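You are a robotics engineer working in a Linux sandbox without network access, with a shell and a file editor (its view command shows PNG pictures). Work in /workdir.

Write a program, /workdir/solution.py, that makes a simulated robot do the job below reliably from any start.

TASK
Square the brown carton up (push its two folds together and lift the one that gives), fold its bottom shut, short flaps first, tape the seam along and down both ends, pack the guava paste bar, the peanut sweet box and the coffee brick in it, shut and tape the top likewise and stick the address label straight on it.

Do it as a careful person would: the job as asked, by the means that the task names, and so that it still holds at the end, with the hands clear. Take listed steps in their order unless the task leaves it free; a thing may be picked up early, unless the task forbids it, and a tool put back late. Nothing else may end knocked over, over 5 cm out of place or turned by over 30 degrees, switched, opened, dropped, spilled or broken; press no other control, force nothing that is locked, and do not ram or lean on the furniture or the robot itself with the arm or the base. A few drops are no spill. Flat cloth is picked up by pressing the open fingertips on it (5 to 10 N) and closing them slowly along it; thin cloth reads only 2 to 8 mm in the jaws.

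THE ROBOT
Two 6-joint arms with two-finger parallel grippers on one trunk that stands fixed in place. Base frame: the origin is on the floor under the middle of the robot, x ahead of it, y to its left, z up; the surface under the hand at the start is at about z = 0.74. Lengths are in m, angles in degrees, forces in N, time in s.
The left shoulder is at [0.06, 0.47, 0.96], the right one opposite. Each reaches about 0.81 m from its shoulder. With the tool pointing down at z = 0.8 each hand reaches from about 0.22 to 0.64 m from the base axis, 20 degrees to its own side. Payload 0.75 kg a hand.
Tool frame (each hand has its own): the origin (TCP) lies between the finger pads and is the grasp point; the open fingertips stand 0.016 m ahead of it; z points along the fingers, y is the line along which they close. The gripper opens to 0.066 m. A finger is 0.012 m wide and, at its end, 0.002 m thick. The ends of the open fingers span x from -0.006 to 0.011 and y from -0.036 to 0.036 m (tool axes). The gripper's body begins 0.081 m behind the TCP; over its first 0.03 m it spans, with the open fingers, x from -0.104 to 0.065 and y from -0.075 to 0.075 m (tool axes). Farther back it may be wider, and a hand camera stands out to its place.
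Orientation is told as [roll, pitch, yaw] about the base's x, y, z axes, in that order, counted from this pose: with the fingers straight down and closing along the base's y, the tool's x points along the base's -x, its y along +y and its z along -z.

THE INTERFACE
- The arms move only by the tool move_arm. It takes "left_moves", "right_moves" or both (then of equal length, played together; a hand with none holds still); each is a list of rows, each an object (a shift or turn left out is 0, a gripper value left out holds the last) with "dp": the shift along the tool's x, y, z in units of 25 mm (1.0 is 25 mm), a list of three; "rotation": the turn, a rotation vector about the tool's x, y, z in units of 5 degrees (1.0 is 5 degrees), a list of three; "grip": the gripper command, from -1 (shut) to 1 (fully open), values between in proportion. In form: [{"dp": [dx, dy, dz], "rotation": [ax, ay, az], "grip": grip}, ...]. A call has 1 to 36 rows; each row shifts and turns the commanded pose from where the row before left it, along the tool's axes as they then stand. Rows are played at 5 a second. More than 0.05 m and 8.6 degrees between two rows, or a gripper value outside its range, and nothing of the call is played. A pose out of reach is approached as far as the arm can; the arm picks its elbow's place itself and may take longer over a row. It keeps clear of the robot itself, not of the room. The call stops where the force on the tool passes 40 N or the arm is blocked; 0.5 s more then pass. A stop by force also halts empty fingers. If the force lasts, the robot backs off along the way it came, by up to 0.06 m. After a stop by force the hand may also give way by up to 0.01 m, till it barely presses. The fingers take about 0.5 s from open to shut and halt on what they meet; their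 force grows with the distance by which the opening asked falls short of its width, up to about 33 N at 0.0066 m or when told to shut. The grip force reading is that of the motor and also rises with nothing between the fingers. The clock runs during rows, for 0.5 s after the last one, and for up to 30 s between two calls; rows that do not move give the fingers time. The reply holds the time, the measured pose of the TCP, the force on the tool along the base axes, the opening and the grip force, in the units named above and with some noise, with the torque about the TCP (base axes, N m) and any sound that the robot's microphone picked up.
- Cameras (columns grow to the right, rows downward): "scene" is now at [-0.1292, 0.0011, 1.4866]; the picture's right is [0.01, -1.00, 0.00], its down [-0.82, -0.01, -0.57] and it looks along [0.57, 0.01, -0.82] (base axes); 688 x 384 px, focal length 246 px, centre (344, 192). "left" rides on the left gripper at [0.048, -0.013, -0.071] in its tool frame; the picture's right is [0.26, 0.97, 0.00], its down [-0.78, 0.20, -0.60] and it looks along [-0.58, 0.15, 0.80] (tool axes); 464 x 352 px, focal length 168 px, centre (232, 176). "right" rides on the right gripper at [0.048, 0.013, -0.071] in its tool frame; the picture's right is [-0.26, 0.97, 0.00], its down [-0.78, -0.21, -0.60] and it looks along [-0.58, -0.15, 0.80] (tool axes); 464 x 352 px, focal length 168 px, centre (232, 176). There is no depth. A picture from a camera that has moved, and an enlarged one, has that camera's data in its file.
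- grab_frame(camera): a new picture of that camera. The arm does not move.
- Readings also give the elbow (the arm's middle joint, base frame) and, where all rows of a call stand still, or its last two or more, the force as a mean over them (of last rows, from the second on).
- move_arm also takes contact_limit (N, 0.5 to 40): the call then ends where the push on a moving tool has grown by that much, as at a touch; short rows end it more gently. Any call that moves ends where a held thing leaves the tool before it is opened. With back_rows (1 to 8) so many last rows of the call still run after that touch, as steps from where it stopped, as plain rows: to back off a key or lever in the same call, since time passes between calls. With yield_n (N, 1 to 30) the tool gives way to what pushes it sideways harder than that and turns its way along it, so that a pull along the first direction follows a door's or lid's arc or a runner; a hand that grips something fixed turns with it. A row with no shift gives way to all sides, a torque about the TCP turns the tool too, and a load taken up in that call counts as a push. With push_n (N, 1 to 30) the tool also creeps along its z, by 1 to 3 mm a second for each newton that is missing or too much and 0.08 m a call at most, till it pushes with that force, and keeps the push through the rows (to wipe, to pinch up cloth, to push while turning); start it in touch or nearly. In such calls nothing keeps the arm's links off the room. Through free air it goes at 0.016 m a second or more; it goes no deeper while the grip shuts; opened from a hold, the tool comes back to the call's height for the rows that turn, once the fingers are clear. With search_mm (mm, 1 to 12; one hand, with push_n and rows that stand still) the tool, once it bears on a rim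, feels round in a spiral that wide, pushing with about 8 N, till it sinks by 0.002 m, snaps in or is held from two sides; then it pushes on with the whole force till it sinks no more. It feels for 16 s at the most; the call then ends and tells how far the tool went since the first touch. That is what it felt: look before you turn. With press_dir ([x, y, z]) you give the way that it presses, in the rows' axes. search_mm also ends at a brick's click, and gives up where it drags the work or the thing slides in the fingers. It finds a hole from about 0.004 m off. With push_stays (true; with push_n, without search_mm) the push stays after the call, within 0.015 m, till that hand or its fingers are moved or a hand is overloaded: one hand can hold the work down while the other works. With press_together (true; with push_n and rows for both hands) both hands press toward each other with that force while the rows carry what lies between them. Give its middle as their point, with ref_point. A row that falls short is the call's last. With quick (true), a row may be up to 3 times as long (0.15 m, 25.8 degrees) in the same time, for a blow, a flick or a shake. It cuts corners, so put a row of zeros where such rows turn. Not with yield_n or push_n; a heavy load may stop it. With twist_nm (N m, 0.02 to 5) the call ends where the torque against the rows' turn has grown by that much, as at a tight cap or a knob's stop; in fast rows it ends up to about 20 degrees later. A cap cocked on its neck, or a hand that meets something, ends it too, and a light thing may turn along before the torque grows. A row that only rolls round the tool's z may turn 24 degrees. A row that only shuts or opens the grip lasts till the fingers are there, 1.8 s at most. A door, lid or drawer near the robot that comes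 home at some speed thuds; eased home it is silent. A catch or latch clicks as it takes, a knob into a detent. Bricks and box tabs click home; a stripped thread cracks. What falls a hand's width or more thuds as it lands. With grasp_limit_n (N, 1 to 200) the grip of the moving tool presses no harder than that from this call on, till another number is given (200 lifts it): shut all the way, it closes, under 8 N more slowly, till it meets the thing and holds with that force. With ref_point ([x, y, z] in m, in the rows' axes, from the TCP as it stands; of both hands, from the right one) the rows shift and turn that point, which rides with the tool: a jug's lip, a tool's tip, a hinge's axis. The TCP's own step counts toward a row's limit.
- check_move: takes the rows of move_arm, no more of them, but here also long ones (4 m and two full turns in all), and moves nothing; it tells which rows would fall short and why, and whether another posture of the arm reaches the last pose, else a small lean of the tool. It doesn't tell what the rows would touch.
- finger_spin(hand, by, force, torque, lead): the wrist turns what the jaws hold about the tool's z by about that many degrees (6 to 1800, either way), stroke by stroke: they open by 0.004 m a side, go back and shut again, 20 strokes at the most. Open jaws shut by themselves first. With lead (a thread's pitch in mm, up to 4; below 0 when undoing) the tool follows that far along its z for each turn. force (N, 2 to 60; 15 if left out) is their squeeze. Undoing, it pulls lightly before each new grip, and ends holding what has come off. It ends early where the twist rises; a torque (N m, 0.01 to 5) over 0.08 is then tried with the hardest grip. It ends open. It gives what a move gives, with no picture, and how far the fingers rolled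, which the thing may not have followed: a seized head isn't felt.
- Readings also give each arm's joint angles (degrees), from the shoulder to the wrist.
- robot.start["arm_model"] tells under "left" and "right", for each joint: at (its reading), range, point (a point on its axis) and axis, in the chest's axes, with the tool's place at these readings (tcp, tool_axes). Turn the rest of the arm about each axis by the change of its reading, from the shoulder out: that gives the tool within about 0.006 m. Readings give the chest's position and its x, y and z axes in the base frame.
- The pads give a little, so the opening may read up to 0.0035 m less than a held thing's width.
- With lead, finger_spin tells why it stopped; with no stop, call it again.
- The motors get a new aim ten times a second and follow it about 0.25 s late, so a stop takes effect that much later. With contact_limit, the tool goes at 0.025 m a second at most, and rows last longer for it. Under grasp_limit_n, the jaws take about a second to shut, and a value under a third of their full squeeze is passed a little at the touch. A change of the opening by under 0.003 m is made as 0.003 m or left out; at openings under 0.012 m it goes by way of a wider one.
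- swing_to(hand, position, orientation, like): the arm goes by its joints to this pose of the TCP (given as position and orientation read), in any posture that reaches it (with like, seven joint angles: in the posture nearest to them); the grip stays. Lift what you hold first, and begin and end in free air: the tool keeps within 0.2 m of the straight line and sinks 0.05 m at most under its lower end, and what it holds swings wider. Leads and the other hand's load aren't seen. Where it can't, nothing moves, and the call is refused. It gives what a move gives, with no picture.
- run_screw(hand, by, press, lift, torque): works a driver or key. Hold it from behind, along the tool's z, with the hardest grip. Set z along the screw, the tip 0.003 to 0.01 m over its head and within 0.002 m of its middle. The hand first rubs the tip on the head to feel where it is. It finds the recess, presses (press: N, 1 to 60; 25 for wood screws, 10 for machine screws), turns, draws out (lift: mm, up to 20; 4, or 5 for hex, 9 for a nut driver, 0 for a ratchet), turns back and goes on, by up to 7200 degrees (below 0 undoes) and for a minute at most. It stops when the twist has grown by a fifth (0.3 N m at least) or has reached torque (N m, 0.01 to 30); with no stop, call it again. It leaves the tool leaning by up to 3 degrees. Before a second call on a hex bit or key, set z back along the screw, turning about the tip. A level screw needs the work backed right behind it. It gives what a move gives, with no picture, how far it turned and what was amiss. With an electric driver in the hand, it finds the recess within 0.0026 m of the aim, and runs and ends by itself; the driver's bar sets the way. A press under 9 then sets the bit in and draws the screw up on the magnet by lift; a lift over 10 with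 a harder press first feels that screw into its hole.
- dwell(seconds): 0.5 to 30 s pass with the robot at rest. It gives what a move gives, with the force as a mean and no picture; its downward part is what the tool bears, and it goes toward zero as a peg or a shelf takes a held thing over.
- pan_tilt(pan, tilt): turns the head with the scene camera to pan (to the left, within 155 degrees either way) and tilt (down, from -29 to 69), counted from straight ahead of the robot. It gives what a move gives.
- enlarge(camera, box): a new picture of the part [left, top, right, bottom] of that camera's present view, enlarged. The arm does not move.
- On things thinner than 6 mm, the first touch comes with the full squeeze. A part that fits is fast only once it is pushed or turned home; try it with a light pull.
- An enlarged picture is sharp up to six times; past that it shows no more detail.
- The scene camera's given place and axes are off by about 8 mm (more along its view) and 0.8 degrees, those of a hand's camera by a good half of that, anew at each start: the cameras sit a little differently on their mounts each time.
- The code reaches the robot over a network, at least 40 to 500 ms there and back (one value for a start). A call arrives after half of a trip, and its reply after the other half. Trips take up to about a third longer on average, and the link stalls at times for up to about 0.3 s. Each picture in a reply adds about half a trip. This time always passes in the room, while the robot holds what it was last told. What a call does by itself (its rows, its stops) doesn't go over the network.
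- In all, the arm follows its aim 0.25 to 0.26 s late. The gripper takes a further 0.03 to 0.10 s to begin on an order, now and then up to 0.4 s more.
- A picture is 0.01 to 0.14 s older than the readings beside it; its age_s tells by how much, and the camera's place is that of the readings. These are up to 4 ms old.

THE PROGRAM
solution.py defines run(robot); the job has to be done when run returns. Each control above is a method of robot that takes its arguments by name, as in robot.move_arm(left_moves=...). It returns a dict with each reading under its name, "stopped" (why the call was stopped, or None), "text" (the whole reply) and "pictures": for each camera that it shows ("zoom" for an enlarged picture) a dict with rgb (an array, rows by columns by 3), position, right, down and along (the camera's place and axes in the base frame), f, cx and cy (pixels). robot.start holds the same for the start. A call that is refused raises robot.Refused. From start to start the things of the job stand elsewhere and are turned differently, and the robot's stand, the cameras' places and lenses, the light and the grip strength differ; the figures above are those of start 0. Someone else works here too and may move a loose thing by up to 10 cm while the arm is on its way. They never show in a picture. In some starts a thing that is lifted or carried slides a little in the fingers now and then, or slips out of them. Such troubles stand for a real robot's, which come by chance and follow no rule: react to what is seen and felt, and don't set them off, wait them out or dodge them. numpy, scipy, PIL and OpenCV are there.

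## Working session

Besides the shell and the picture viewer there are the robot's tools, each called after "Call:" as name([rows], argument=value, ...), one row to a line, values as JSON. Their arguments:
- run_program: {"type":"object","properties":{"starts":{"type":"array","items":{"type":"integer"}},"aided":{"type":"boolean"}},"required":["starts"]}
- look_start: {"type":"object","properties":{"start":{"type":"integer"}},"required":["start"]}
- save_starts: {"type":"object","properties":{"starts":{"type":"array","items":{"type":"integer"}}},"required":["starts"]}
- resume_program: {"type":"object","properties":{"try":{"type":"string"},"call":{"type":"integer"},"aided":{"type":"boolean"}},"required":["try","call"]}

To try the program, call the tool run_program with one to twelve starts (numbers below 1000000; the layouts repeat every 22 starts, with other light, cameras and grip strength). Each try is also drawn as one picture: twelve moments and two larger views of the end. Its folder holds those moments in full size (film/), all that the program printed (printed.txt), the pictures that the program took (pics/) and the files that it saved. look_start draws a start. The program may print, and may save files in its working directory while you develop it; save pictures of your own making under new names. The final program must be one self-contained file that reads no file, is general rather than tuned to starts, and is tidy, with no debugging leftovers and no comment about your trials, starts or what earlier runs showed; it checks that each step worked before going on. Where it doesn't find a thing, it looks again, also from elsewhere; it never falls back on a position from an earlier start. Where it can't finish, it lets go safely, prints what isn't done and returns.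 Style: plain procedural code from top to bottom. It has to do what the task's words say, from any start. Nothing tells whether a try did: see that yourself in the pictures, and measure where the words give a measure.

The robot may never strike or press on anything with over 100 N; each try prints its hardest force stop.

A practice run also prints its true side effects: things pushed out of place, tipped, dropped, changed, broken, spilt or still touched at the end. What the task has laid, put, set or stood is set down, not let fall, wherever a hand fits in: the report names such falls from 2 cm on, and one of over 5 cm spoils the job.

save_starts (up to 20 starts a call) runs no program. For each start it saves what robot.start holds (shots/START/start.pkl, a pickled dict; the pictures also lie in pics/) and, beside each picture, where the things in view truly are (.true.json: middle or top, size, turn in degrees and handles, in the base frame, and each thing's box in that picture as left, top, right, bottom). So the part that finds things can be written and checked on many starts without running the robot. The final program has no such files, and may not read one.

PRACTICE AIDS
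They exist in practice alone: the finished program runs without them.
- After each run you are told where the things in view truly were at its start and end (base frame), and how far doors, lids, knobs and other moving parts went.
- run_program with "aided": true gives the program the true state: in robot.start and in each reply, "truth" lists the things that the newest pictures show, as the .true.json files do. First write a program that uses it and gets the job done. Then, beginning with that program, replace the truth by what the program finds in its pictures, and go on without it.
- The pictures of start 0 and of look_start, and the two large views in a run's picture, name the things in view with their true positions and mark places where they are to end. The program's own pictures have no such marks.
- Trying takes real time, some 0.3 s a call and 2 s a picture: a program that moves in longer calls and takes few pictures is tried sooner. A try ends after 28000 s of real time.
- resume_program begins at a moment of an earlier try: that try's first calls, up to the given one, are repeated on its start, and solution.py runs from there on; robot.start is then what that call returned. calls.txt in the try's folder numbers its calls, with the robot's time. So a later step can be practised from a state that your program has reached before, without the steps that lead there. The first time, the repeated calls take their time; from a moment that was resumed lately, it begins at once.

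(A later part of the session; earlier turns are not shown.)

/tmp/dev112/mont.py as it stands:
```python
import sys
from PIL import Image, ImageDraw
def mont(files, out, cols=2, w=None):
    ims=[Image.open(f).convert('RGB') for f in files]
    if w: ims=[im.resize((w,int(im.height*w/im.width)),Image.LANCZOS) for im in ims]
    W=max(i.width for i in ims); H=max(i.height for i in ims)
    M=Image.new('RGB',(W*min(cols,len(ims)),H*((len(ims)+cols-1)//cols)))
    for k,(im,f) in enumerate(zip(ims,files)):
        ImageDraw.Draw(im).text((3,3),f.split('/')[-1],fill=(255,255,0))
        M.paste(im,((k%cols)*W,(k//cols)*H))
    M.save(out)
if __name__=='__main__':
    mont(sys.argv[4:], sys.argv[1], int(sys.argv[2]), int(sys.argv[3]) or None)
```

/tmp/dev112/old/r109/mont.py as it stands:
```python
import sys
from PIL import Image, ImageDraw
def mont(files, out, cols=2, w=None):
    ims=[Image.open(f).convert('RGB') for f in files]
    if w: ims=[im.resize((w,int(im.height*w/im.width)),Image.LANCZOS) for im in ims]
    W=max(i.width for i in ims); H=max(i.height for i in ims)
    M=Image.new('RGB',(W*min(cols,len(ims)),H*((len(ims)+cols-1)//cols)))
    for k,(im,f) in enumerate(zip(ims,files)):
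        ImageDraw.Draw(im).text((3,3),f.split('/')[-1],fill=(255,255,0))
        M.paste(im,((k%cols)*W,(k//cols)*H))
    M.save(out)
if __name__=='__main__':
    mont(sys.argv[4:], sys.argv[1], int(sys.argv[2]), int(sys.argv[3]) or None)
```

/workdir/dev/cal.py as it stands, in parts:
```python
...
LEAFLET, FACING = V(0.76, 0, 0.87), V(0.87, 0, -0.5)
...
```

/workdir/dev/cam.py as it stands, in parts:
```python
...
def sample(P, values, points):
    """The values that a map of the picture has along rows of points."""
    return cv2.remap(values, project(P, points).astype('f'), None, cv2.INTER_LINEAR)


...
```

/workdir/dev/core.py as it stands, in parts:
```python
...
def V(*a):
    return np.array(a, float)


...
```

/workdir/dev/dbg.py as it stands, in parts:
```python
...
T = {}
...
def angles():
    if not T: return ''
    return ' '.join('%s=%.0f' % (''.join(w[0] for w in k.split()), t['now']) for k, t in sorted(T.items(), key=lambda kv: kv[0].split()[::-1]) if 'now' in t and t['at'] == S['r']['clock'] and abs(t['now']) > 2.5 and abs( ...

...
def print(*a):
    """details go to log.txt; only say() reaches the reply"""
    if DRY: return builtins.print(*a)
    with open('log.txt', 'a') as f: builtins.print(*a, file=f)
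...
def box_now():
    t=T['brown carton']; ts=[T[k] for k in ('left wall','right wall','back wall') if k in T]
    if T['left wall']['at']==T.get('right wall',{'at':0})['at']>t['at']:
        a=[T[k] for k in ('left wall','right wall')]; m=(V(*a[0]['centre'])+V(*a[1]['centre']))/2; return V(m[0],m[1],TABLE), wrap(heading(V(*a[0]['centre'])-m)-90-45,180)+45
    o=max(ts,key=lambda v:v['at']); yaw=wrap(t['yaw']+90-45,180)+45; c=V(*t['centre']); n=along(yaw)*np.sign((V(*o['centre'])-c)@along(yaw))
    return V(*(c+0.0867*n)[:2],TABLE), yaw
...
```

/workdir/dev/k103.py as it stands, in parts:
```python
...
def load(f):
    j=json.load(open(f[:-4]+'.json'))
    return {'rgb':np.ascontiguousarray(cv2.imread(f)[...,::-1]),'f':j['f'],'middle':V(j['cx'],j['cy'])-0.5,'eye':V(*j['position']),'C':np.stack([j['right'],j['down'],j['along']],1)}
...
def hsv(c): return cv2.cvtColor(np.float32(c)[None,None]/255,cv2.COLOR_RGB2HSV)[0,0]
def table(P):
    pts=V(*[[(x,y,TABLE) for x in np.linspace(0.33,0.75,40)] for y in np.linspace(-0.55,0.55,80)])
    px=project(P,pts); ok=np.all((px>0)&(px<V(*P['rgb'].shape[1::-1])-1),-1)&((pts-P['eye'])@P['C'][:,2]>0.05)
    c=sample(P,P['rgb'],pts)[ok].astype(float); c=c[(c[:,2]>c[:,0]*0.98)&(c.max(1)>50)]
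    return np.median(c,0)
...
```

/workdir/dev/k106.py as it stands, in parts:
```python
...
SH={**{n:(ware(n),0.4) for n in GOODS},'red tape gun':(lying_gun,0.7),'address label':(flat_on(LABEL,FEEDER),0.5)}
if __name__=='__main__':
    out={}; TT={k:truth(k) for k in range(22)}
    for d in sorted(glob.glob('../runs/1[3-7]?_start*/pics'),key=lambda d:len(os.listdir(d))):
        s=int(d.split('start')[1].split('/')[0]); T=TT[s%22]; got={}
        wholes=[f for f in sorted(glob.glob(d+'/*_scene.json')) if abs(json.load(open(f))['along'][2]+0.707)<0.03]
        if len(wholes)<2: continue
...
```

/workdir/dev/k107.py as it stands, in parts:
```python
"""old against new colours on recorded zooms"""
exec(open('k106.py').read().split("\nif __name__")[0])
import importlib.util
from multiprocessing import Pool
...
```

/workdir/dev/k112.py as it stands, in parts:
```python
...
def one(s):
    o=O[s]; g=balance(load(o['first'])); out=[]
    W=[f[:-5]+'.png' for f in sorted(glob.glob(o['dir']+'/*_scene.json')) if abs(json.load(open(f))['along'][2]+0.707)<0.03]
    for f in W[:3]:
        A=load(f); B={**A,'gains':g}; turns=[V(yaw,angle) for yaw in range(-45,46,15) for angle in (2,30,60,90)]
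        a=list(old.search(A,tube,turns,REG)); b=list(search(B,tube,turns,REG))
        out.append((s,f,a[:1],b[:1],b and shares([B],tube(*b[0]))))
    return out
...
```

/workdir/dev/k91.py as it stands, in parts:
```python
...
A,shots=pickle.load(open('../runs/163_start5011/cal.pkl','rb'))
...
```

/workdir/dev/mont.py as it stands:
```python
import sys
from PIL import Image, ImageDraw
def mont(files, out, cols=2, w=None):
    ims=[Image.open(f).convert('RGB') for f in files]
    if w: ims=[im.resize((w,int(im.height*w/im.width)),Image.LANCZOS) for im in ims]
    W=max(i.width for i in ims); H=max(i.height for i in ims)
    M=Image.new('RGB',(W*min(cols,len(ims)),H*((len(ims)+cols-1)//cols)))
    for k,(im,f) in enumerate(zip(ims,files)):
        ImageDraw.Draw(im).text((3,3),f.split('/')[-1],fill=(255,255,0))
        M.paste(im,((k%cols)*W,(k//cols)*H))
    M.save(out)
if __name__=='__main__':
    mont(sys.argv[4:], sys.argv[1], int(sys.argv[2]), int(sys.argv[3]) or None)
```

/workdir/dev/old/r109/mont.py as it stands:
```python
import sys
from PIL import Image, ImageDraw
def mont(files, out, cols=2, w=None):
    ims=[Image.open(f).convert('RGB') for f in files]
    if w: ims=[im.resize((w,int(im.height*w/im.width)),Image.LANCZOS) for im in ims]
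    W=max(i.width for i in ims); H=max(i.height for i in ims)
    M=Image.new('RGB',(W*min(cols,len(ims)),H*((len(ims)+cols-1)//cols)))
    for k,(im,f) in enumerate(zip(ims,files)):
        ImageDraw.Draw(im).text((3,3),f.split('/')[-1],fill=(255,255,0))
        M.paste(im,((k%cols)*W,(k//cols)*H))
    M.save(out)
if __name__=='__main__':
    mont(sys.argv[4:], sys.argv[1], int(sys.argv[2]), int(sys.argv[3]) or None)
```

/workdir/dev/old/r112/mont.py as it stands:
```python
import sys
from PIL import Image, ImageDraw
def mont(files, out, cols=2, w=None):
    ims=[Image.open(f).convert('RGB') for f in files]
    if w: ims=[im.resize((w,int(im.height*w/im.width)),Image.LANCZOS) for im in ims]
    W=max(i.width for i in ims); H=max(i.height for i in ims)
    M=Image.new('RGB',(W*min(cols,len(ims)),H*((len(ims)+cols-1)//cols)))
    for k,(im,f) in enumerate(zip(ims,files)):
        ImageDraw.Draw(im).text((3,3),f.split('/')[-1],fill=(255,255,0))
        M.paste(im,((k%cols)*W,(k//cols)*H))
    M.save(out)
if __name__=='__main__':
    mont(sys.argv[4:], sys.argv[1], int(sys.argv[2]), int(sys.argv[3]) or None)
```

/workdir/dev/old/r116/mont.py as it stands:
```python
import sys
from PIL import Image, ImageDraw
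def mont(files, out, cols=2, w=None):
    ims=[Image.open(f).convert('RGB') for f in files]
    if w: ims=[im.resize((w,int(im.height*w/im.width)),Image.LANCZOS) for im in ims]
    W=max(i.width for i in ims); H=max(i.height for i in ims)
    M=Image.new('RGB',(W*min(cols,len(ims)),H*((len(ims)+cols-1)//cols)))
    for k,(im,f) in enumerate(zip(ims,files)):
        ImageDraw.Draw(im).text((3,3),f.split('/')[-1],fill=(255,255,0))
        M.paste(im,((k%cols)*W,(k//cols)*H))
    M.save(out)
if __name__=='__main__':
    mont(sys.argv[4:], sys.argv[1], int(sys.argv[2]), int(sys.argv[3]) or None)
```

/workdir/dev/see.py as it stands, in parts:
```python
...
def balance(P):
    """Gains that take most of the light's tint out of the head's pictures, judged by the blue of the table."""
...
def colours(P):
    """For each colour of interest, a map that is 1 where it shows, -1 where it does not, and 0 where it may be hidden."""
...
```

```bash
cd /workdir/dev; D=../runs/177_start8009; ls $D/pics | sed -n '/^10[4-9]\|^11[0-9]/p' | grep png | tr '\n' ' '; python3 mont.py /tmp/m.png 3 560 $(ls $D/pics/10[4-9]_scene.png $D/pics/11?_scene.png | head -1) $D/s06_trouble.png $D/s09_trouble.png $D/s10_stand.png $D/s11_poor_brown5.png $D/s13_trouble.png
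```

```text
ls: cannot access '../runs/177_start8009/pics/10[4-9]_scene.png': No such file or directory
ls: cannot access '../runs/177_start8009/pics/11?_scene.png': No such file or directory
```

View /tmp/m.png

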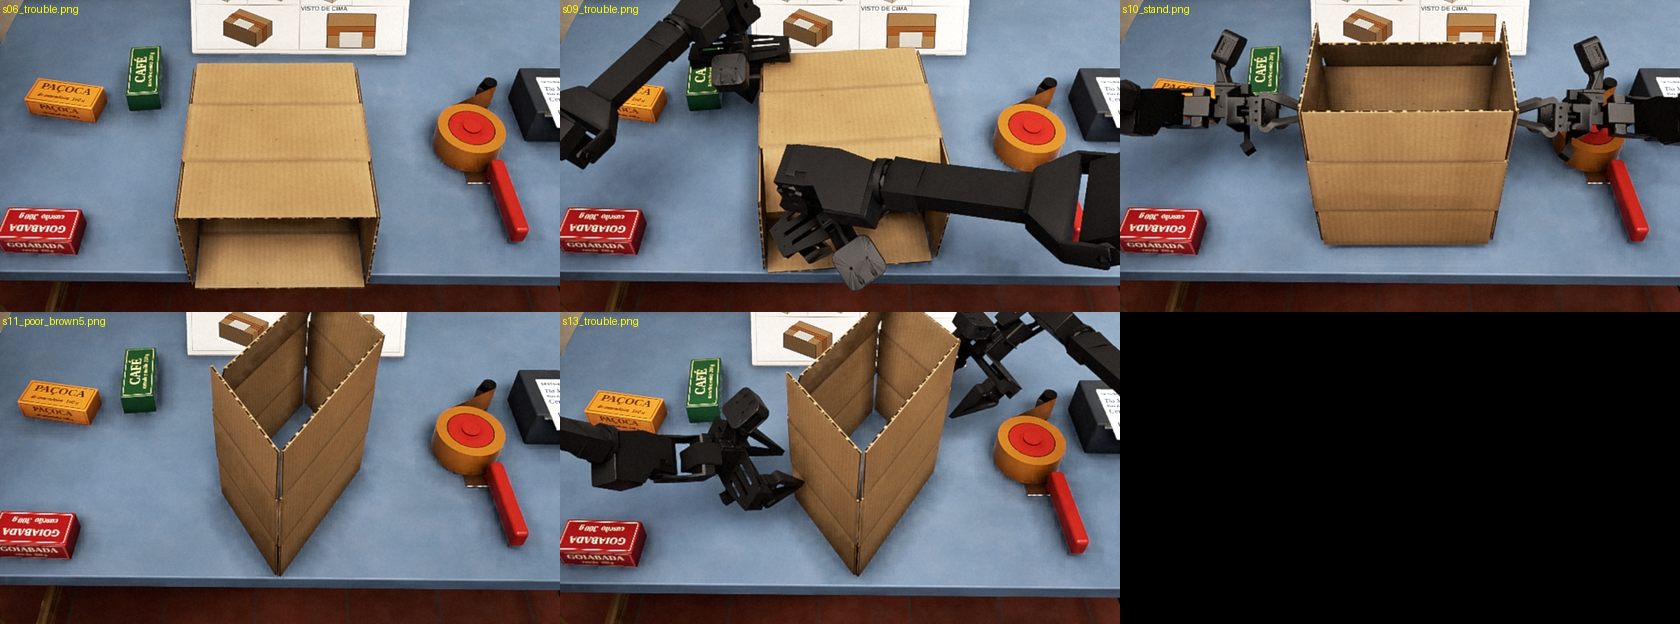

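```bash
cd /workdir/dev; D=../runs/177_start8009; ls $D/pics | grep png | tr '\n' ' '; sed -n '156,178p' $D/calls.txt | cut -c1-200; sed -n 1,50p flap.py; ls $D/film
```

```text
000_left.png 000_right.png 000_scene.png 004_left.png 005_right.png 007_scene.png 008_zoom.png 011_zoom.png 012_zoom.png 016_zoom.png 017_zoom.png 021_zoom.png 022_zoom.png 026_zoom.png 027_zoom.png 030_zoom.png 032_zoom.png 036_zoom.png 037_zoom.png 041_zoom.png 042_zoom.png 047_scene.png 048_zoom.png 049_zoom.png 050_scene.png 051_zoom.png 052_zoom.png 053_scene.png 054_zoom.png 055_zoom.png 056_scene.png 057_zoom.png 058_zoom.png 059_scene.png 060_zoom.png 061_zoom.png 066_zoom.png 081_scene.png 082_zoom.png 083_zoom.png 088_zoom.png 091_zoom.png 125_scene.png 126_zoom.png 127_zoom.png 128_zoom.png 129_zoom.png 130_zoom.png 131_zoom.png 132_scene.png 133_zoom.png 134_zoom.png 135_zoom.png 136_zoom.png 137_zoom.png 138_zoom.png 139_zoom.png 140_scene.png 141_zoom.png 142_zoom.png 143_zoom.png 144_zoom.png 149_zoom.png 151_zoom.png 159_scene.png 160_zoom.png 161_zoom.png 162_scene.png 163_zoom.png 164_zoom.png 169_zoom.png 176_zoom.png 180_zoom.png 181_zoom.png 186_zoom.png 200_zoom.png 201_scene.png 202_zoom.png 203_zoom.png 204_zoom.png 208_zoom.png 210_zoom.png 218_zoom.png 222_zoom.png 225_zoom.png 232_zoom.png 237_zoom.png 239_zoom.png 246_zoom.png 251_zoom.png 253_zoom.png 263_zoom.png 269_zoom.png 271_zoom.png 279_zoom.png 285_zoom.png 156 197.8 s move_arm
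157 197.8 s enlarge
158 198.1 s enlarge
159 202.2 s swing_to
160 206.2 s swing_to
161 207.5 s move_arm
162 207.6 s enlarge
163 208.9 s move_arm
164 211.6 s move_arm
165 213.2 s move_arm
166 214.4 s move_arm
167 216.2 s move_arm
168 222.8 s dwell
169 224.3 s move_arm
170 225.4 s move_arm
171 226.4 s move_arm
172 228.1 s swing_to
173 229.2 s move_arm
174 230.9 s swing_to
175 231.0 s enlarge
176 231.3 s grab_frame
177 231.5 s enlarge
178 231.8 s enlarge


# ---------------------------------------------------------------- flaps

JAMMED = 7


def fold_short():
    """Fold both short flaps in at once, so far that they stay down."""
    def hands(angle, lift=0.0):
        a = np.radians(angle)
        e, z = 0.122 - 0.048 * np.sin(a) + 0.005 * np.cos(a), rim - 0.003 + 0.048 * np.cos(a) + 0.005 * np.sin(a) + lift
        return {h: poke(m + aside[h] * X + SIDE[h] * e * t + z * Z, yaw - SIDE[h] * 90, np.interp(angle, (0, 90, 135), (55, 38, 26))) for h in HANDS}
    def way(*angles):
        return {h: [hands(a)[h] for a in angles] for h in HANDS}
    (m, yaw), rim = carry(SQUARE_ON), S['rim']
    t, aside = along(yaw + 90), both(-0.004)
    for h, pose in hands(-40, 0.03).items():
        swing(h, back(pose, 0.08))
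    move(**hands(-40, 0.03), grips=both(-1), grasp_limit_n=200)
    carton_stays()
    move(**hands(-18), speed=0.05)
    learn(*HANDS)
    move(**way(0, 15, 30, 45, 60), speed=0.06, push={h: -3 * SIDE[h] * t - 2 * Z for h in HANDS})
    for f in (5, 7, 9):
        move(**way(75, 90, 105), speed=0.06, push=both(-5 * Z))
        move(**way(120), speed=0.05, push={h: 2 * SIDE[h] * t - 5 * Z for h in HANDS})
        move(**way(138), speed=0.05, push={h: f * (0.7 * SIDE[h] * t - Z) for h in HANDS}, hold=4); sh('short',*HANDS,a=True)
        caught = [h for h in HANDS if lag(h)[2] < -0.013]
        if not caught or f == 9:
            break
        for h in caught:
            aside[h] += np.clip(lag(h)[0], -0.006, 0.006)
        move(**way(120, 100, 75), speed=0.08, push=both(-2 * Z))
    wait(6)
    folded = all(abs(lag(h)[2]) < 0.016 for h in HANDS)
    move(**way(120, 100, 80), speed=0.08, push=both(0 * Z))
    move(**drawn_back(S['goal'], 0.07)); sh('shorts',a=True)
    withdraw()
    S['short'] = 80
    require(folded, 'the short flaps do not go down')


def start_long():
    """Bend the near long flap over the short ones, with open jaws astride its two ends. The outer fingers push it,
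    and the inner ones hold the short flaps down, well clear of the slit beside them, which would catch a fingertip."""
    def astride(lean, gap, up=0.001, inset=0.088):
        turn = rot(along(yaw + 90), lean)
        middle = m - 0.068 * along(yaw) + S['rim'] * Z + turn @ (up * Z - gap / 2 * along(yaw))
        return {h: tip(middle + SIDE[h] * inset * along(yaw + 90), turn @ aim(yaw - SIDE[h] * 90, 38)) for h in HANDS}
00_0s.png
01_23s.png
02_48s.png
03_61s.png
04_73s.png
05_90s.png
06_128s.png
07_146s.png
08_169s.png
09_223s.png
10_274s.png
11_335s.png
```

View /workdir/runs/177_start8009/film.png

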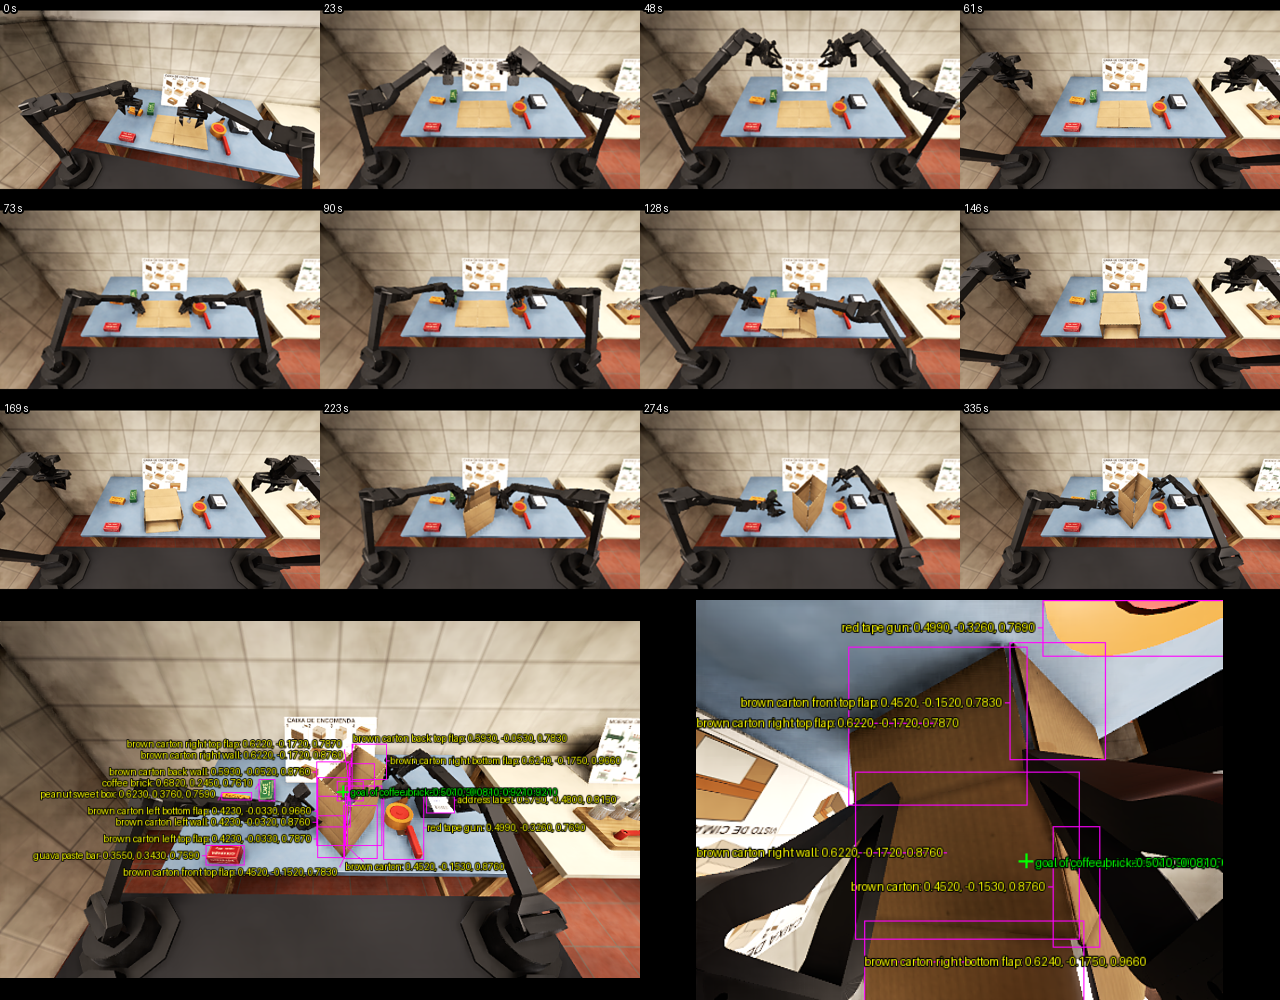

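```bash
cd /workdir/dev; grep -n "brown1" ../runs/177_start8032/log.txt | sed -n 1,30p | cut -c1-120; cat > k114.py <<'E'
exec(open('k107.py').read().split("\nif __name__")[0])
ims=[]
for d,f in (('177_start8009','125'),('177_start8032',None)):
    D='../runs/%s/pics/'%d; W=[k[:-5]+'.png' for k in sorted(glob.glob(D+'*_scene.json')) if abs(json.load(open(k))['along'][2]+0.707)<0.03]
    print([k[-13:-10] for k in W[:12]])
    g=balance(load(W[0])); f=D+f+'_scene.png' if f else W[6]; A=load(f); B={**A,'gains':g}
    ims.append(np.hstack([A['rgb'][...,::-1],*[np.repeat((127+127*m['brown'])[...,None],3,2).astype(np.uint8) for m in (old.colours(A),colours(B))]]))
cv2.imwrite('/tmp/m.png',cv2.resize(np.vstack(ims),None,fx=0.8,fy=0.8,interpolation=cv2.INTER_AREA))
E
python3 k114.py
```

```text
5:   seen brown1 scene [349 131   8  -2] moved [27 -9 -7 -4] vis 0.98 col 0.97 spilt 0.01
6:   seen brown1 scene [349 131   8   0] moved [0 0 0 2] vis 0.98 col 0.97 spilt 0.01
17:   seen stays brown1 scene [349 130   9   0] moved [0 0 0 0] vis 0.97 col 0.98 spilt 0.00
37:   seen brown1 scene [412 276  -3   0] moved [21 -4 -3 -2] vis 0.98 col 0.98 spilt 0.00
38:   seen brown1 scene [413 276  -3  -3] moved [ 0  0  0 -3] vis 0.98 col 0.98 spilt 0.00
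42:   seen brown1 scene [412 277  -3  -1] moved [21 -4 -3 -3] vis 0.98 col 0.98 spilt 0.00
43:   seen brown1 scene [412 276  -3  -1] moved [ 0 -1  0  0] vis 0.98 col 0.98 spilt 0.00
53:   seen stays brown1 scene [413 276  -3] moved [0 0 0] vis 0.89 col 0.98 spilt 0.01
56:   seen brown1 scene [398 219  -4  -5] moved [ 3  5 11 -7] vis 0.99 col 0.97 spilt 0.00
57:   seen brown1 scene [398 220  -4  -3] moved [0 1 0 1] vis 0.99 col 0.97 spilt 0.00
59:   seen stays brown1 scene [399 220  -4  -3] moved [0 0 0 0] vis 0.98 col 0.97 spilt 0.00
71:   seen brown1 scene [406 208  -6   7] moved [23  2 -6  5] vis 0.98 col 0.97 spilt 0.00
72:   seen brown1 scene [407 208  -6   7] moved [0 1 0 0] vis 0.98 col 0.97 spilt 0.00
83:   seen stays brown1 scene [406 208  -6   7] moved [-1  0  0  1] vis 0.98 col 0.98 spilt 0.00
101:   seen brown1 scene [404   5   1  93] moved [ 3 -7  1  3] vis 0.97 col 0.99 spilt 0.03
102:   seen brown1 scene [404   6   1  92] moved [0 0 0 0] vis 0.97 col 0.99 spilt 0.03
105:   seen brown1 scene [404   6   1  92] moved [ 3 -6  1  2] vis 0.97 col 0.99 spilt 0.03
106:   seen brown1 scene [404   5   1  92] moved [ 0 -1  0  0] vis 0.97 col 0.99 spilt 0.03
107:   seen stays brown1 scene [404   5   1  93] moved [0 0 0 0] vis 0.97 col 0.99 spilt 0.03
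['007', '047', '050', '053', '056', '059', '081', '125', '132', '140', '159', '162']
['007', '048', '051', '054', '057', '060', '110', '114', '117', '120', '123', '126']
```

View /tmp/m.png

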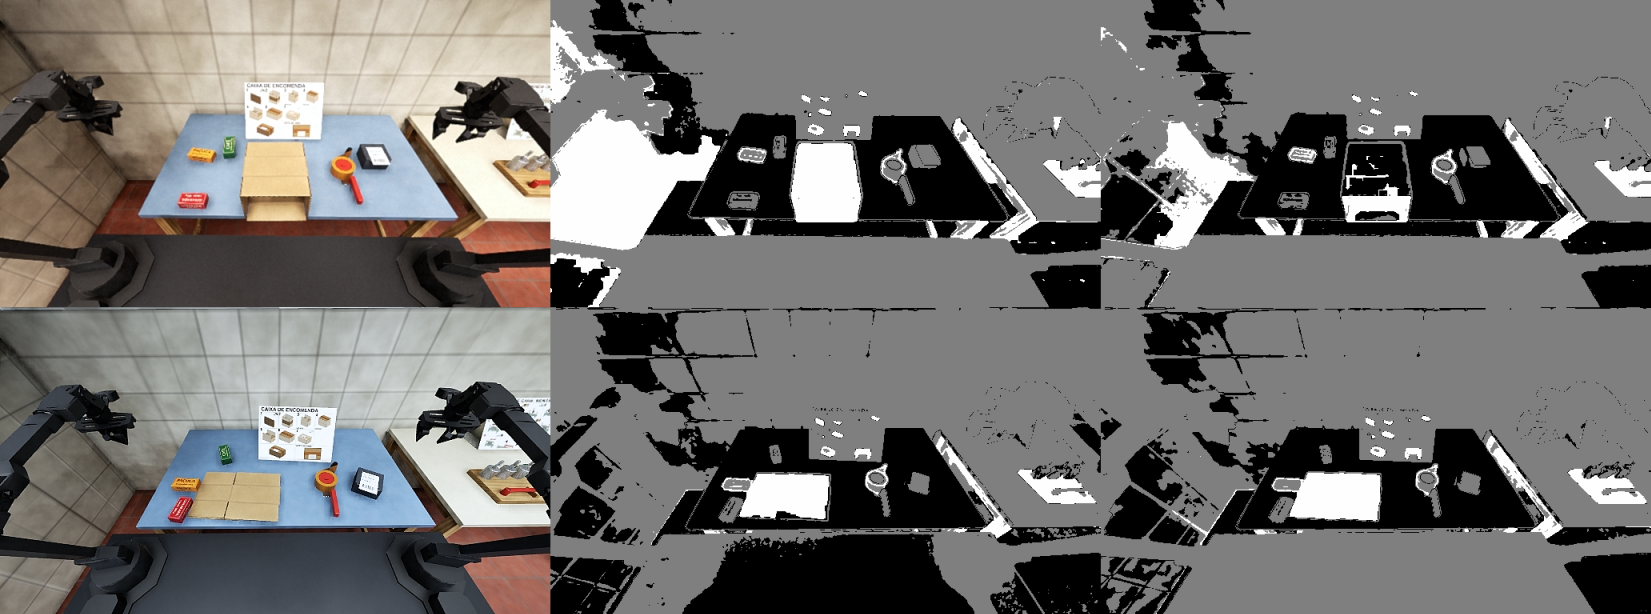

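```bash
cd /workdir/dev; sed -n 16,100p ../runs/177_start8032/log.txt | grep -v "seen \(red\|orange\|green\)" | cut -c1-170; cat > k115.py <<'E'
"""colour of lit card, leaflet and wall after the balance"""
exec(open('k106.py').read().split("\nif __name__")[0])
from multiprocessing import Pool
cv2.setNumThreads(1)
def HSV(P,g): return cv2.cvtColor(cv2.GaussianBlur((P['rgb']*g/255).astype('f'),(0,0),0.8),cv2.COLOR_RGB2HSV)
def patch(P,H,c,u,v): return np.median(sample(P,H,V(*[[V(*c)+a*V(*u)+b*V(*v) for a in np.linspace(-1,1,15)] for b in np.linspace(-1,1,15)])).reshape(-1,3),0)
def one(D):
    W=[k[:-5]+'.png' for k in sorted(glob.glob(D+'/*_scene.json')) if abs(json.load(open(k))['along'][2]+0.707)<0.03]
    if len(W)<8: return
    g=balance(load(W[0])); best=None
    for f in W[5:12]:
        P=load(f); H=HSV(P,g); top=patch(P,H,(0.41,0,0.915),(0.1,0,0),(0,0.08,0))
        if 15<top[0]<55 and top[1]>0.15 and (best is None or top[2]>best[1][2]):
            best=(D,top,patch(P,HSV(P,1),(0.41,0,0.915),(0.1,0,0),(0,0.08,0)),patch(P,H,LEAFLET,(0.02,0,0.035),(0,0.1,0)),np.median(H[20:80,250:450].reshape(-1,3),0),np.median(H[200:260,60:130].reshape(-1,3),0),g)
    return best
if __name__=='__main__':
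    d={}
    for D in sorted(glob.glob('../runs/1[3-7]?_start*/pics'),key=lambda d:len(os.listdir(d))): d[int(D.split('start')[1].split('/')[0])]=D
    R=[r for r in Pool(2).map(one,list(d.values())) if r]; pickle.dump(R,open('/tmp/r115.pkl','wb')); print(len(R))
    for k,n in enumerate(('card','card raw','leaflet','back wall','left wall'),1): print(n,np.percentile([r[k] for r in R],(0,5,50,95,100),axis=0).T.round(2).tolist())
    for r in sorted(R,key=lambda r:r[1][1])[:12]: print(r[0][8:-5],*r[1:4],r[6])
E
python3 k115.py
```

```text
   room [0.349 0.131 8.466 0.101] [0.01  0.015] [0.349 0.131 8.466] [0.01  0.015]
   seen stays brown1 scene [349 130   9   0] moved [0 0 0 0] vis 0.97 col 0.98 spilt 0.00
table 102s |l 330 269 757 lag -2,0,4 F3,-2,3 |r 419 -164 765 lag 0,1,6 F-6,-4,10  
squeezed 106s |l 329 262 760 lag 1,-2,0 F-0,18,8 |r 422 -150 765 lag -4,-2,6 F-1,-22,10  
   7 421 1 None [ 1. -1. -0.] [-4. -1. 12.] [-1. 17.  8.] [  8. -13.  -7.] [ 42.  30. 106.  -4.  23. 112.] 18.0
   14 421 1 None [ 1. -2.  0.] [-2.  2. 12.] [-1. 18.  9.] [  3. -16.  -6.] [ 43.  28. 105.  -4.  27. 112.] 18.0
   24 421 3 None [ 1. -2.  0.] [-10.  12.  14.] [-1. 16.  7.] [  4. -16.  -4.] [ 45.  25. 104.   1.  29.  92.] 14.0
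   30 421 5 None [ 1. -7. -0.] [-14.  13.  11.] [-14.  24.  16.] [ 10. -12.  -2.] [ 44.  23. 104.   4.  30.  79.] 12.2
   36 421 8 None [-2. -9. -1.] [-16.  18.  13.] [-17.  26.  18.] [  9. -13.  -0.] [ 44.  22. 104.   9.  30.  66.] 10.5
   41 421 15 None [ -5. -16.   2.] [-21.  21.  11.] [-13.  26.  14.] [  7. -15.   0.] [ 44.  21. 104.  13.  31.  54.] 9.5
   46 421 50 None [-6. -4. -3.] [-18.  16.  11.] [-3. 12. 10.] [  0. -14.  -2.] [ 44.  20. 104.  18.  32.  42.] 8.5
   51 421 72 None [-4. -2. -4.] [-14.  11.  10.] [-6. 14. 10.] [  1. -12.  -4.] [ 43.  19. 103.  23.  34.  30.] 8.3
   57 421 113 None [-1.  4. -5.] [ 3. -7. 10.] [-5.  9.  8.] [ 6.  2. -4.] [ 40.  18. 104.  27.  35.  20.] 8.1
   64 421 136 None [ 5. 10. -5.] [  7. -13.   9.] [-6.  4.  4.] [ 8.  5. -4.] [ 39.  16. 105.  26.  35.  21.] 7.8
   72 421 144 None [ 5. 10. -7.] [  3. -10.  10.] [-7.  7.  8.] [ 7.  4. -3.] [ 37.  14. 106.  25.  35.  23.] 7.5
upright5 128s |l 425 140 793 lag -5,-1,-8 F2,5,9 |r 430 -110 907 lag -14,10,9 F-6,-16,5  
upright7 130s |l 426 140 793 lag -6,-2,-8 F3,8,9 |r 431 -110 907 lag -15,10,8 F-5,-16,6  
upright9 131s |l 426 141 793 lag -6,-2,-8 F2,9,10 |r 431 -110 907 lag -15,9,8 F-3,-17,6  
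upright11 132s |l 426 141 793 lag -6,-2,-8 F-2,13,11 |r 431 -109 908 lag -15,8,7 F-2,-20,9  
press 135s |l 427 143 793 lag -7,-5,-8 F-1,13,9 |r 435 -108 905 lag -19,7,10 F0,-20,13  
over 151s |r 404 40 867 lag -5,0,1 F4,6,1  
   seen brown1 scene [412 276  -3   0] moved [21 -4 -3 -2] vis 0.98 col 0.98 spilt 0.00
   seen brown1 scene [413 276  -3  -3] moved [ 0  0  0 -3] vis 0.98 col 0.98 spilt 0.00
square 167s   
TROUBLE #93 167s the carton does not stay square | square:944
at 167s |l 387 528 1099 lag -1,-1,-1 F2,0,-3 |r 389 -528 1103 lag -3,1,-5 F7,-1,2  
   seen brown1 scene [412 277  -3  -1] moved [21 -4 -3 -3] vis 0.98 col 0.98 spilt 0.00
   seen brown1 scene [412 276  -3  -1] moved [ 0 -1  0  0] vis 0.98 col 0.98 spilt 0.00
   room [ 0.412  0.276 -3.06  -0.872] [-0.009 -0.019] [ 0.39   0.216 -5.   ] [0.051 0.009]
   seen stays brown1 scene [413 276  -3] moved [0 0 0] vis 0.89 col 0.98 spilt 0.01
onflat 196s |l 413 360 766 lag -0,0,10 F-2,0,7 |r 396 42 767 lag 0,1,9 F-5,-8,8  
slid 200s |l 405 306 765 lag -11,-6,11 F-2,7,10 |r 379 -8 769 lag -12,-9,8 F7,9,8  
   seen brown1 scene [398 219  -4  -5] moved [ 3  5 11 -7] vis 0.99 col 0.97 spilt 0.00
   seen brown1 scene [398 220  -4  -3] moved [0 1 0 1] vis 0.99 col 0.97 spilt 0.00
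   room [ 0.398  0.22  -4.482 -3.218] [0.047 0.005] [ 0.398  0.22  -4.482] [0.047 0.005]
   seen stays brown1 scene [399 220  -4  -3] moved [0 0 0 0] vis 0.98 col 0.97 spilt 0.00
table 228s |l 409 360 756 lag -0,-1,5 F4,-2,4 |r 399 -82 765 lag 2,-0,6 F-2,-2,9  
squeezed 233s |l 410 354 757 lag -1,-4,2 F2,20,3 |r 402 -66 765 lag 0,-4,6 F-8,-24,15  
   7 420 0 None [-1. -3.  2.] [ 2. -3. 17.] [ 1. 19.  2.] [  4. -10.  -8.] [ 53.  37.  91. -17.  34. 145.] 18.0
   14 420 1 None [-1. -2.  2.] [ 2.  0. 19.] [ 1. 18.  2.] [ -2. -16.  -6.] [ 53.  36.  90. -16.  37. 143.] 18.0
   24 420 6 None [-0. -3.  3.] [-6.  8. 16.] [ 4. 16.  4.] [ -3. -20.  -1.] [ 54.  35.  87. -13.  39. 124.] 14.0
   30 420 12 None [ -6. -13.   2.] [-4. -0. 11.] [-4. 18.  4.] [ 4. -6.  1.] [ 54.  32.  88. -10.  38. 111.] 12.2
   36 420 32 None [-6. -8.  2.] [-0. -6.  6.] [-4. 14.  3.] [ 5. -2.  3.] [53. 30. 89. -6. 36. 96.] 10.5
   41 420 42 None [ -6. -13.   4.] [-3. -4.  2.] [ 2. 14. -5.] [ 3. -4.  5.] [52. 29. 90. -2. 35. 84.] 9.5
  stop: row 3 (right hand): passed its limit at 40 N 
TROUBLE #143 245s a move was cut short (stopped in row 3 (right hand): the force on the tool passed its limit at 40 N (the readings are from after the stop)) | square:940
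at 245s |l 420 300 769 lag 0,0,0 F4,1,-0 |r 403 -38 879 lag 0,0,0 F-2,-3,1  
   seen brown1 scene [406 208  -6   7] moved [23  2 -6  5] vis 0.98 col 0.97 spilt 0.00
   seen brown1 scene [407 208  -6   7] moved [0 1 0 0] vis 0.98 col 0.97 spilt 0.00
   room [ 0.407  0.208 -5.671  6.561] [0.056 0.016] [ 0.407  0.208 -5.671] [0.056 0.016]
   room [ 0.407  0.208 -5.671  6.561] [0.056 0.016] [ 0.407  0.208 -5.671] [0.056 0.016]
   seen stays brown1 scene [406 208  -6   7] moved [-1  0  0  1] vis 0.98 col 0.98 spilt 0.00
table 283s |l 421 349 756 lag -0,-1,5 F-0,1,8 |r 403 -93 765 lag 0,-0,6 F-4,-4,7  
squeezed 288s |l 420 342 758 lag -0,-3,2 F3,19,3 |r 406 -77 765 lag -2,-5,6 F-6,-23,14  
   7 419 1 None [-1. -3.  2.] [-1. -4. 13.] [ 2. 18.  2.] [  2. -12.  -5.] [ 52.  36.  93. -18.  33. 146.] 18.0
   14 419 4 None [-1. -2.  2.] [ 1. -3. 14.] [ 2. 17.  1.] [ -2. -16.  -4.] [ 52.  35.  92. -17.  36. 144.] 18.0
   24 419 12 None [ 1. -3.  2.] [-4.  0.  9.] [ 2. 16.  2.] [ -4. -18.   1.] [ 54.  33.  89. -13.  38. 125.] 14.0
   30 419 23 None [-3. -7.  1.] [ 1. -7.  6.] [-3. 16.  2.] [ 5. -2.  2.] [ 53.  31.  90. -10.  37. 111.] 12.2
   36 419 31 None [-6. -9.  0.] [-0. -7.  5.] [-4. 14.  3.] [ 3. -4.  2.] [52. 29. 91. -6. 36. 97.] 10.5
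   41 419 41 None [ -6. -13.   2.] [-3. -4.  2.] [ 2. 14. -6.] [ 3. -3.  6.] [51. 28. 92. -2. 35. 84.] 9.5
   46 419 63 None [-5. -8.  1.] [-6. -5. -3.] [ 4. 11. -8.] [ 3. -3.  6.] [50. 27. 92.  3. 34. 70.] 8.5
   51 419 76 None [-2. -7.  1.] [-12.  -2.  -5.] [-1. 10. -8.] [ 3. -3.  6.] [49. 25. 94. 10. 34. 55.] 8.3
   57 419 86 None [-0. -9.  6.] [-14.   0.  -3.] [-7. 13. -1.] [ 6. -4.  7.] [45. 22. 98. 19. 34. 37.] 8.1
   64 419 87 None [ -3. -14.  10.] [-14.   4.  -2.] [-7. 15. -4.] [ 5. -6.  5.] [ 41.  18. 102.  21.  34.  31.] 7.8
   72 419 97 None [ -5. -16.  10.] [-12.   2.  -1.] [-7. 15. -3.] [ 6. -6.  6.] [ 37.  14. 106.  25.  35.  23.] 7.5
upright5 311s |l 418 146 775 lag 2,-8,10 F1,6,-3 |r 430 -97 920 lag -14,-4,-4 F-0,-7,12  
upright7 312s |l 411 137 776 lag 9,1,9 F1,3,-2 |r 424 -90 919 lag -8,-11,-3 F-2,-4,10  
press 314s |l 410 136 777 lag 10,3,8 F1,3,-3 |r 423 -83 916 lag -7,-18,-1 F1,-1,14  
over 330s |r 423 29 879 lag -5,4,2 F6,7,5  
110
card [[30.02, 31.89, 34.78, 40.83, 44.67], [0.28, 0.35, 0.46, 0.53, 0.54], [0.55, 0.67, 0.8, 0.94, 0.99]]
card raw [[29.37, 31.77, 35.9, 40.44, 42.08], [0.34, 0.36, 0.47, 0.55, 0.6], [0.53, 0.66, 0.8, 0.97, 1.0]]
leaflet [[17.97, 25.46, 33.49, 210.82, 234.29], [0.01, 0.03, 0.08, 0.15, 0.19], [0.61, 0.72, 0.87, 0.99, 1.02]]
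back wall [[28.2, 33.02, 39.12, 48.52, 67.75], [0.04, 0.07, 0.14, 0.19, 0.2], [0.57, 0.62, 0.73, 0.87, 0.96]]
left wall [[26.41, 27.46, 31.8, 34.86, 36.96], [0.2, 0.24, 0.3, 0.37, 0.41], [0.23, 0.3, 0.39, 0.54, 0.68]]
177_start8009 [43.8   0.28  0.91] [38.98  0.35  0.96] [166.75   0.09   0.93] [0.95 1.   1.05]
151_start3010 [41.19  0.3   0.94] [42.08  0.34  0.95] [182.85   0.05   0.94] [0.98 0.99 1.03]
173_start6002 [41.37  0.31  0.92] [36.47  0.36  0.97] [124.62   0.09   0.89] [0.95 1.01 1.04]
138_start1011 [42.26  0.33  0.8 ] [39.54  0.39  0.84] [204.04   0.08   0.9 ] [0.95 1.   1.05]
169_start11 [40.61  0.34  0.86] [40.18  0.4   0.89] [216.66   0.06   0.97] [0.96 0.99 1.05]
151_start3011 [39.39  0.34  0.86] [41.23  0.37  0.87] [234.29   0.04   0.9 ] [0.99 0.98 1.03]
137_start58 [44.67  0.35  0.96] [41.74  0.4   1.  ] [206.42   0.08   1.01] [0.96 1.   1.04]
147_start2002 [36.26  0.35  0.82] [38.19  0.36  0.82] [25.41  0.06  0.9 ] [1.   0.99 1.01]
167_start7 [41.    0.36  0.9 ] [41.37  0.39  0.91] [229.85   0.04   1.02] [0.98 0.99 1.03]
147_start2012 [38.69  0.37  0.83] [36.88  0.43  0.87] [91.64  0.02  0.86] [0.95 0.99 1.05]
146_start2006 [39.12  0.37  0.96] [37.51  0.41  0.99] [139.53   0.06   0.95] [0.97 1.   1.04]
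161_start5004 [40.35  0.37  0.88] [40.08  0.42  0.91] [213.28   0.06   0.93] [0.97 0.99 1.04]
```

```bash
cd /workdir/dev; cat > k116.py <<'E'
"""raw colours of table, card, leaflet, walls and base plate"""
exec(open('k115.py').read().split("\nif __name__")[0])
def one(D):
    W=[k[:-5]+'.png' for k in sorted(glob.glob(D+'/*_scene.json')) if abs(json.load(open(k))['along'][2]+0.707)<0.03]
    if len(W)<8: return
    best=None; A=load(W[0]); I0=A['rgb'].astype('f')
    for f in W[5:12]:
        P=load(f); I=P['rgb'].astype('f'); top=patch(P,I,(0.41,0,0.915),(0.1,0,0),(0,0.08,0)); h=hsv(top)
        if 15<h[0]<55 and h[1]>0.2 and (best is None or h[2]>hsv(best['card'])[2]):
            best=dict(s=int(D.split('start')[1].split('/')[0]),card=top,table=table(A),leaflet=patch(A,I0,LEAFLET,(0.02,0,0.035),(0,0.1,0)),back=np.median(I0[20:80,250:450].reshape(-1,3),0),left=np.median(I0[200:260,60:130].reshape(-1,3),0),plate=np.median(I0[320:380,260:430].reshape(-1,3),0),g=balance(A),mean=np.median(I0[:100].reshape(-1,3),0))
    return best
if __name__=='__main__':
    d={}
    for D in sorted(glob.glob('../runs/1[3-7]?_start*/pics'),key=lambda d:len(os.listdir(d))): d[int(D.split('start')[1].split('/')[0])]=D
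    R=[r for r in Pool(2).map(one,list(d.values())) if r]; pickle.dump(R,open('/tmp/r116.pkl','wb')); print(len(R))
E
python3 k116.py; cat > k117.py <<'E'
exec(open('k103.py').read().split("\nif __name__")[0])
R=pickle.load(open('/tmp/r116.pkl','rb')); A={k:np.array([r[k] for r in R],float) for k in R[0]}
def chroma(k): L=np.log(A[k]+1); return L-L.mean(1,keepdims=True)
def report(name,g):
    out=[]
    for k in ('table','card','leaflet','back'):
        H=np.array([hsv(c) for c in A[k]*g]); out.append('%s s%s'%(k,np.percentile(H[:,1],(0,5,95,100)).round(2)))
        if k=='card': out.append('h%s'%np.percentile(H[:,0],(0,100)).round())
    print('%-14s'%name,*out)
report('raw',1); report('now',A['g'])
for k in ('table','leaflet','back','plate','mean'):
    print(k,np.median(A[k],0))
    for s in (0.7,1.0): report('%s %.1f'%(k,s),np.exp(-s*(chroma(k)-np.median(chroma(k),0))))
report('table+back',np.exp(-0.45*sum(chroma(k)-np.median(chroma(k),0) for k in ('table','back'))))
report('table+card',np.exp(-0.5*sum(chroma(k)-np.median(chroma(k),0) for k in ('table','card'))))
b=np.log(A['table']).mean(1); print('slope',np.polyfit(b,chroma('table'),1), np.polyfit(b,chroma('card'),1),np.polyfit(b,chroma('back'),1))
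E
python3 k117.py
```

```text
110
raw            table s[0.06 0.18 0.37 0.45] card s[0.34 0.36 0.55 0.61] h[20. 42.] leaflet s[0.   0.02 0.27 0.68] back s[0.01 0.05 0.24 0.34]
now            table s[0.24 0.26 0.32 0.35] card s[0.28 0.35 0.53 0.56] h[20. 44.] leaflet s[0.01 0.01 0.25 0.67] back s[0.04 0.07 0.19 0.21]
table [110. 133. 157.]
table 0.7      table s[0.22 0.25 0.31 0.33] card s[0.29 0.36 0.54 0.57] h[21. 45.] leaflet s[0.01 0.02 0.26 0.68] back s[0.06 0.09 0.21 0.23]
table 1.0      table s[0.28 0.28 0.28 0.28] card s[0.27 0.35 0.55 0.58] h[22. 48.] leaflet s[0.01 0.02 0.29 0.68] back s[0.04 0.08 0.21 0.24]
leaflet [224.   212.55 198.31]
leaflet 0.7    table s[0.13 0.19 0.42 0.66] card s[0.03 0.33 0.54 0.58] h[ 20. 214.] leaflet s[0.05 0.07 0.15 0.34] back s[0.02 0.04 0.24 0.4 ]
leaflet 1.0    table s[0.11 0.18 0.44 0.75] card s[0.03 0.32 0.54 0.57] h[ 21. 217.] leaflet s[0.09 0.09 0.09 0.1 ] back s[0.01 0.03 0.26 0.56]
back [185. 175. 158.]
back 0.7       table s[0.18 0.21 0.34 0.38] card s[0.34 0.4  0.53 0.55] h[21. 41.] leaflet s[0.   0.03 0.25 0.67] back s[0.09 0.12 0.18 0.21]
back 1.0       table s[0.17 0.22 0.33 0.36] card s[0.33 0.4  0.52 0.55] h[21. 41.] leaflet s[0.   0.02 0.25 0.66] back s[0.15 0.15 0.15 0.15]
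plate [61.  58.5 58. ]
plate 0.7      table s[0.21 0.23 0.31 0.32] card s[0.33 0.38 0.54 0.56] h[22. 44.] leaflet s[0.01 0.03 0.27 0.68] back s[0.09 0.11 0.19 0.2 ]
plate 1.0      table s[0.18 0.22 0.32 0.33] card s[0.32 0.37 0.55 0.58] h[22. 46.] leaflet s[0.01 0.02 0.31 0.68] back s[0.07 0.09 0.22 0.26]
mean [179. 168. 149.]
mean 0.7       table s[0.18 0.21 0.34 0.38] card s[0.34 0.39 0.53 0.55] h[21. 42.] leaflet s[0.   0.03 0.25 0.67] back s[0.09 0.12 0.18 0.21]
mean 1.0       table s[0.18 0.22 0.33 0.36] card s[0.34 0.39 0.52 0.55] h[21. 42.] leaflet s[0.01 0.02 0.26 0.66] back s[0.13 0.13 0.16 0.17]
table+back     table s[0.22 0.24 0.31 0.33] card s[0.32 0.38 0.53 0.56] h[21. 43.] leaflet s[0.01 0.02 0.26 0.67] back s[0.09 0.11 0.18 0.19]
table+card     table s[0.15 0.2  0.33 0.36] card s[0.38 0.41 0.51 0.53] h[26. 38.] leaflet s[0.01 0.03 0.27 0.67] back s[0.11 0.12 0.19 0.22]
slope [[ 0.11  0.01 -0.12]
 [-0.73 -0.04  0.77]] [[-0.22  0.05  0.17]
 [ 1.39 -0.19 -1.19]] [[-0.02 -0.01  0.02]
 [ 0.16  0.05 -0.21]]
```

```bash
cd /workdir/dev; sed -i "s/mean=np.median(I0\[:100\].reshape(-1,3),0))/mean=np.median(I0[:100].reshape(-1,3),0),world=I0.mean((0,1)),logworld=np.exp(np.log(I0+10).mean((0,1))),mid=I0[:,200:488].mean((0,1)),logmid=np.exp(np.log(I0+10)[:,200:488].mean((0,1))))/" k116.py; python3 k116.py; cat >> k117.py <<'E'
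print()
for k in ('world','logworld','mid','logmid'):
    print(k,np.median(A[k],0),np.polyfit(b,chroma(k),1)[0])
    for s in (0.7,0.85,1.0): report('%s %.2f'%(k,s),np.exp(-s*(chroma(k)-np.median(chroma(k),0))))
E
python3 k117.py | tail -17
```

```text
110

world [121.83 113.98 104.05] [-0.01  0.    0.01]
world 0.70     table s[0.19 0.21 0.34 0.37] card s[0.34 0.39 0.53 0.55] h[21. 42.] leaflet s[0.   0.03 0.24 0.68] back s[0.1  0.12 0.19 0.21]
world 0.85     table s[0.19 0.21 0.33 0.36] card s[0.34 0.39 0.53 0.55] h[21. 42.] leaflet s[0.   0.02 0.25 0.68] back s[0.12 0.12 0.18 0.19]
world 1.00     table s[0.19 0.22 0.33 0.34] card s[0.34 0.39 0.53 0.55] h[22. 42.] leaflet s[0.   0.01 0.26 0.68] back s[0.11 0.12 0.18 0.19]
logworld [110.56 102.59  93.61] [ 0.01  0.   -0.02]
logworld 0.70  table s[0.21 0.21 0.33 0.36] card s[0.33 0.39 0.53 0.55] h[21. 43.] leaflet s[0.   0.02 0.24 0.68] back s[0.1  0.12 0.18 0.21]
logworld 0.85  table s[0.21 0.22 0.33 0.35] card s[0.32 0.38 0.53 0.55] h[21. 43.] leaflet s[0.01 0.02 0.25 0.68] back s[0.1  0.12 0.18 0.19]
logworld 1.00  table s[0.21 0.22 0.32 0.34] card s[0.32 0.38 0.53 0.56] h[22. 43.] leaflet s[0.01 0.01 0.27 0.68] back s[0.09 0.11 0.19 0.19]
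mid [131.5  126.1  117.65] [-0.01  0.01 -0.  ]
mid 0.70       table s[0.19 0.22 0.33 0.37] card s[0.31 0.39 0.53 0.55] h[21. 43.] leaflet s[0.01 0.03 0.24 0.67] back s[0.1  0.12 0.19 0.21]
mid 0.85       table s[0.19 0.22 0.33 0.35] card s[0.31 0.39 0.53 0.55] h[22. 43.] leaflet s[0.01 0.03 0.25 0.66] back s[0.11 0.12 0.18 0.2 ]
mid 1.00       table s[0.18 0.22 0.33 0.34] card s[0.3  0.38 0.53 0.56] h[22. 43.] leaflet s[0.01 0.02 0.26 0.66] back s[0.1  0.12 0.18 0.2 ]
logmid [125.01 120.12 111.23] [ 0.01  0.   -0.02]
logmid 0.70    table s[0.2  0.21 0.34 0.36] card s[0.3  0.38 0.54 0.56] h[21. 44.] leaflet s[0.01 0.03 0.25 0.67] back s[0.09 0.11 0.19 0.22]
logmid 0.85    table s[0.2  0.22 0.33 0.34] card s[0.3  0.38 0.53 0.56] h[22. 45.] leaflet s[0.01 0.03 0.26 0.67] back s[0.09 0.11 0.19 0.21]
logmid 1.00    table s[0.19 0.22 0.33 0.34] card s[0.29 0.38 0.54 0.57] h[22. 45.] leaflet s[0.01 0.03 0.26 0.67] back s[0.08 0.11 0.19 0.2 ]
```

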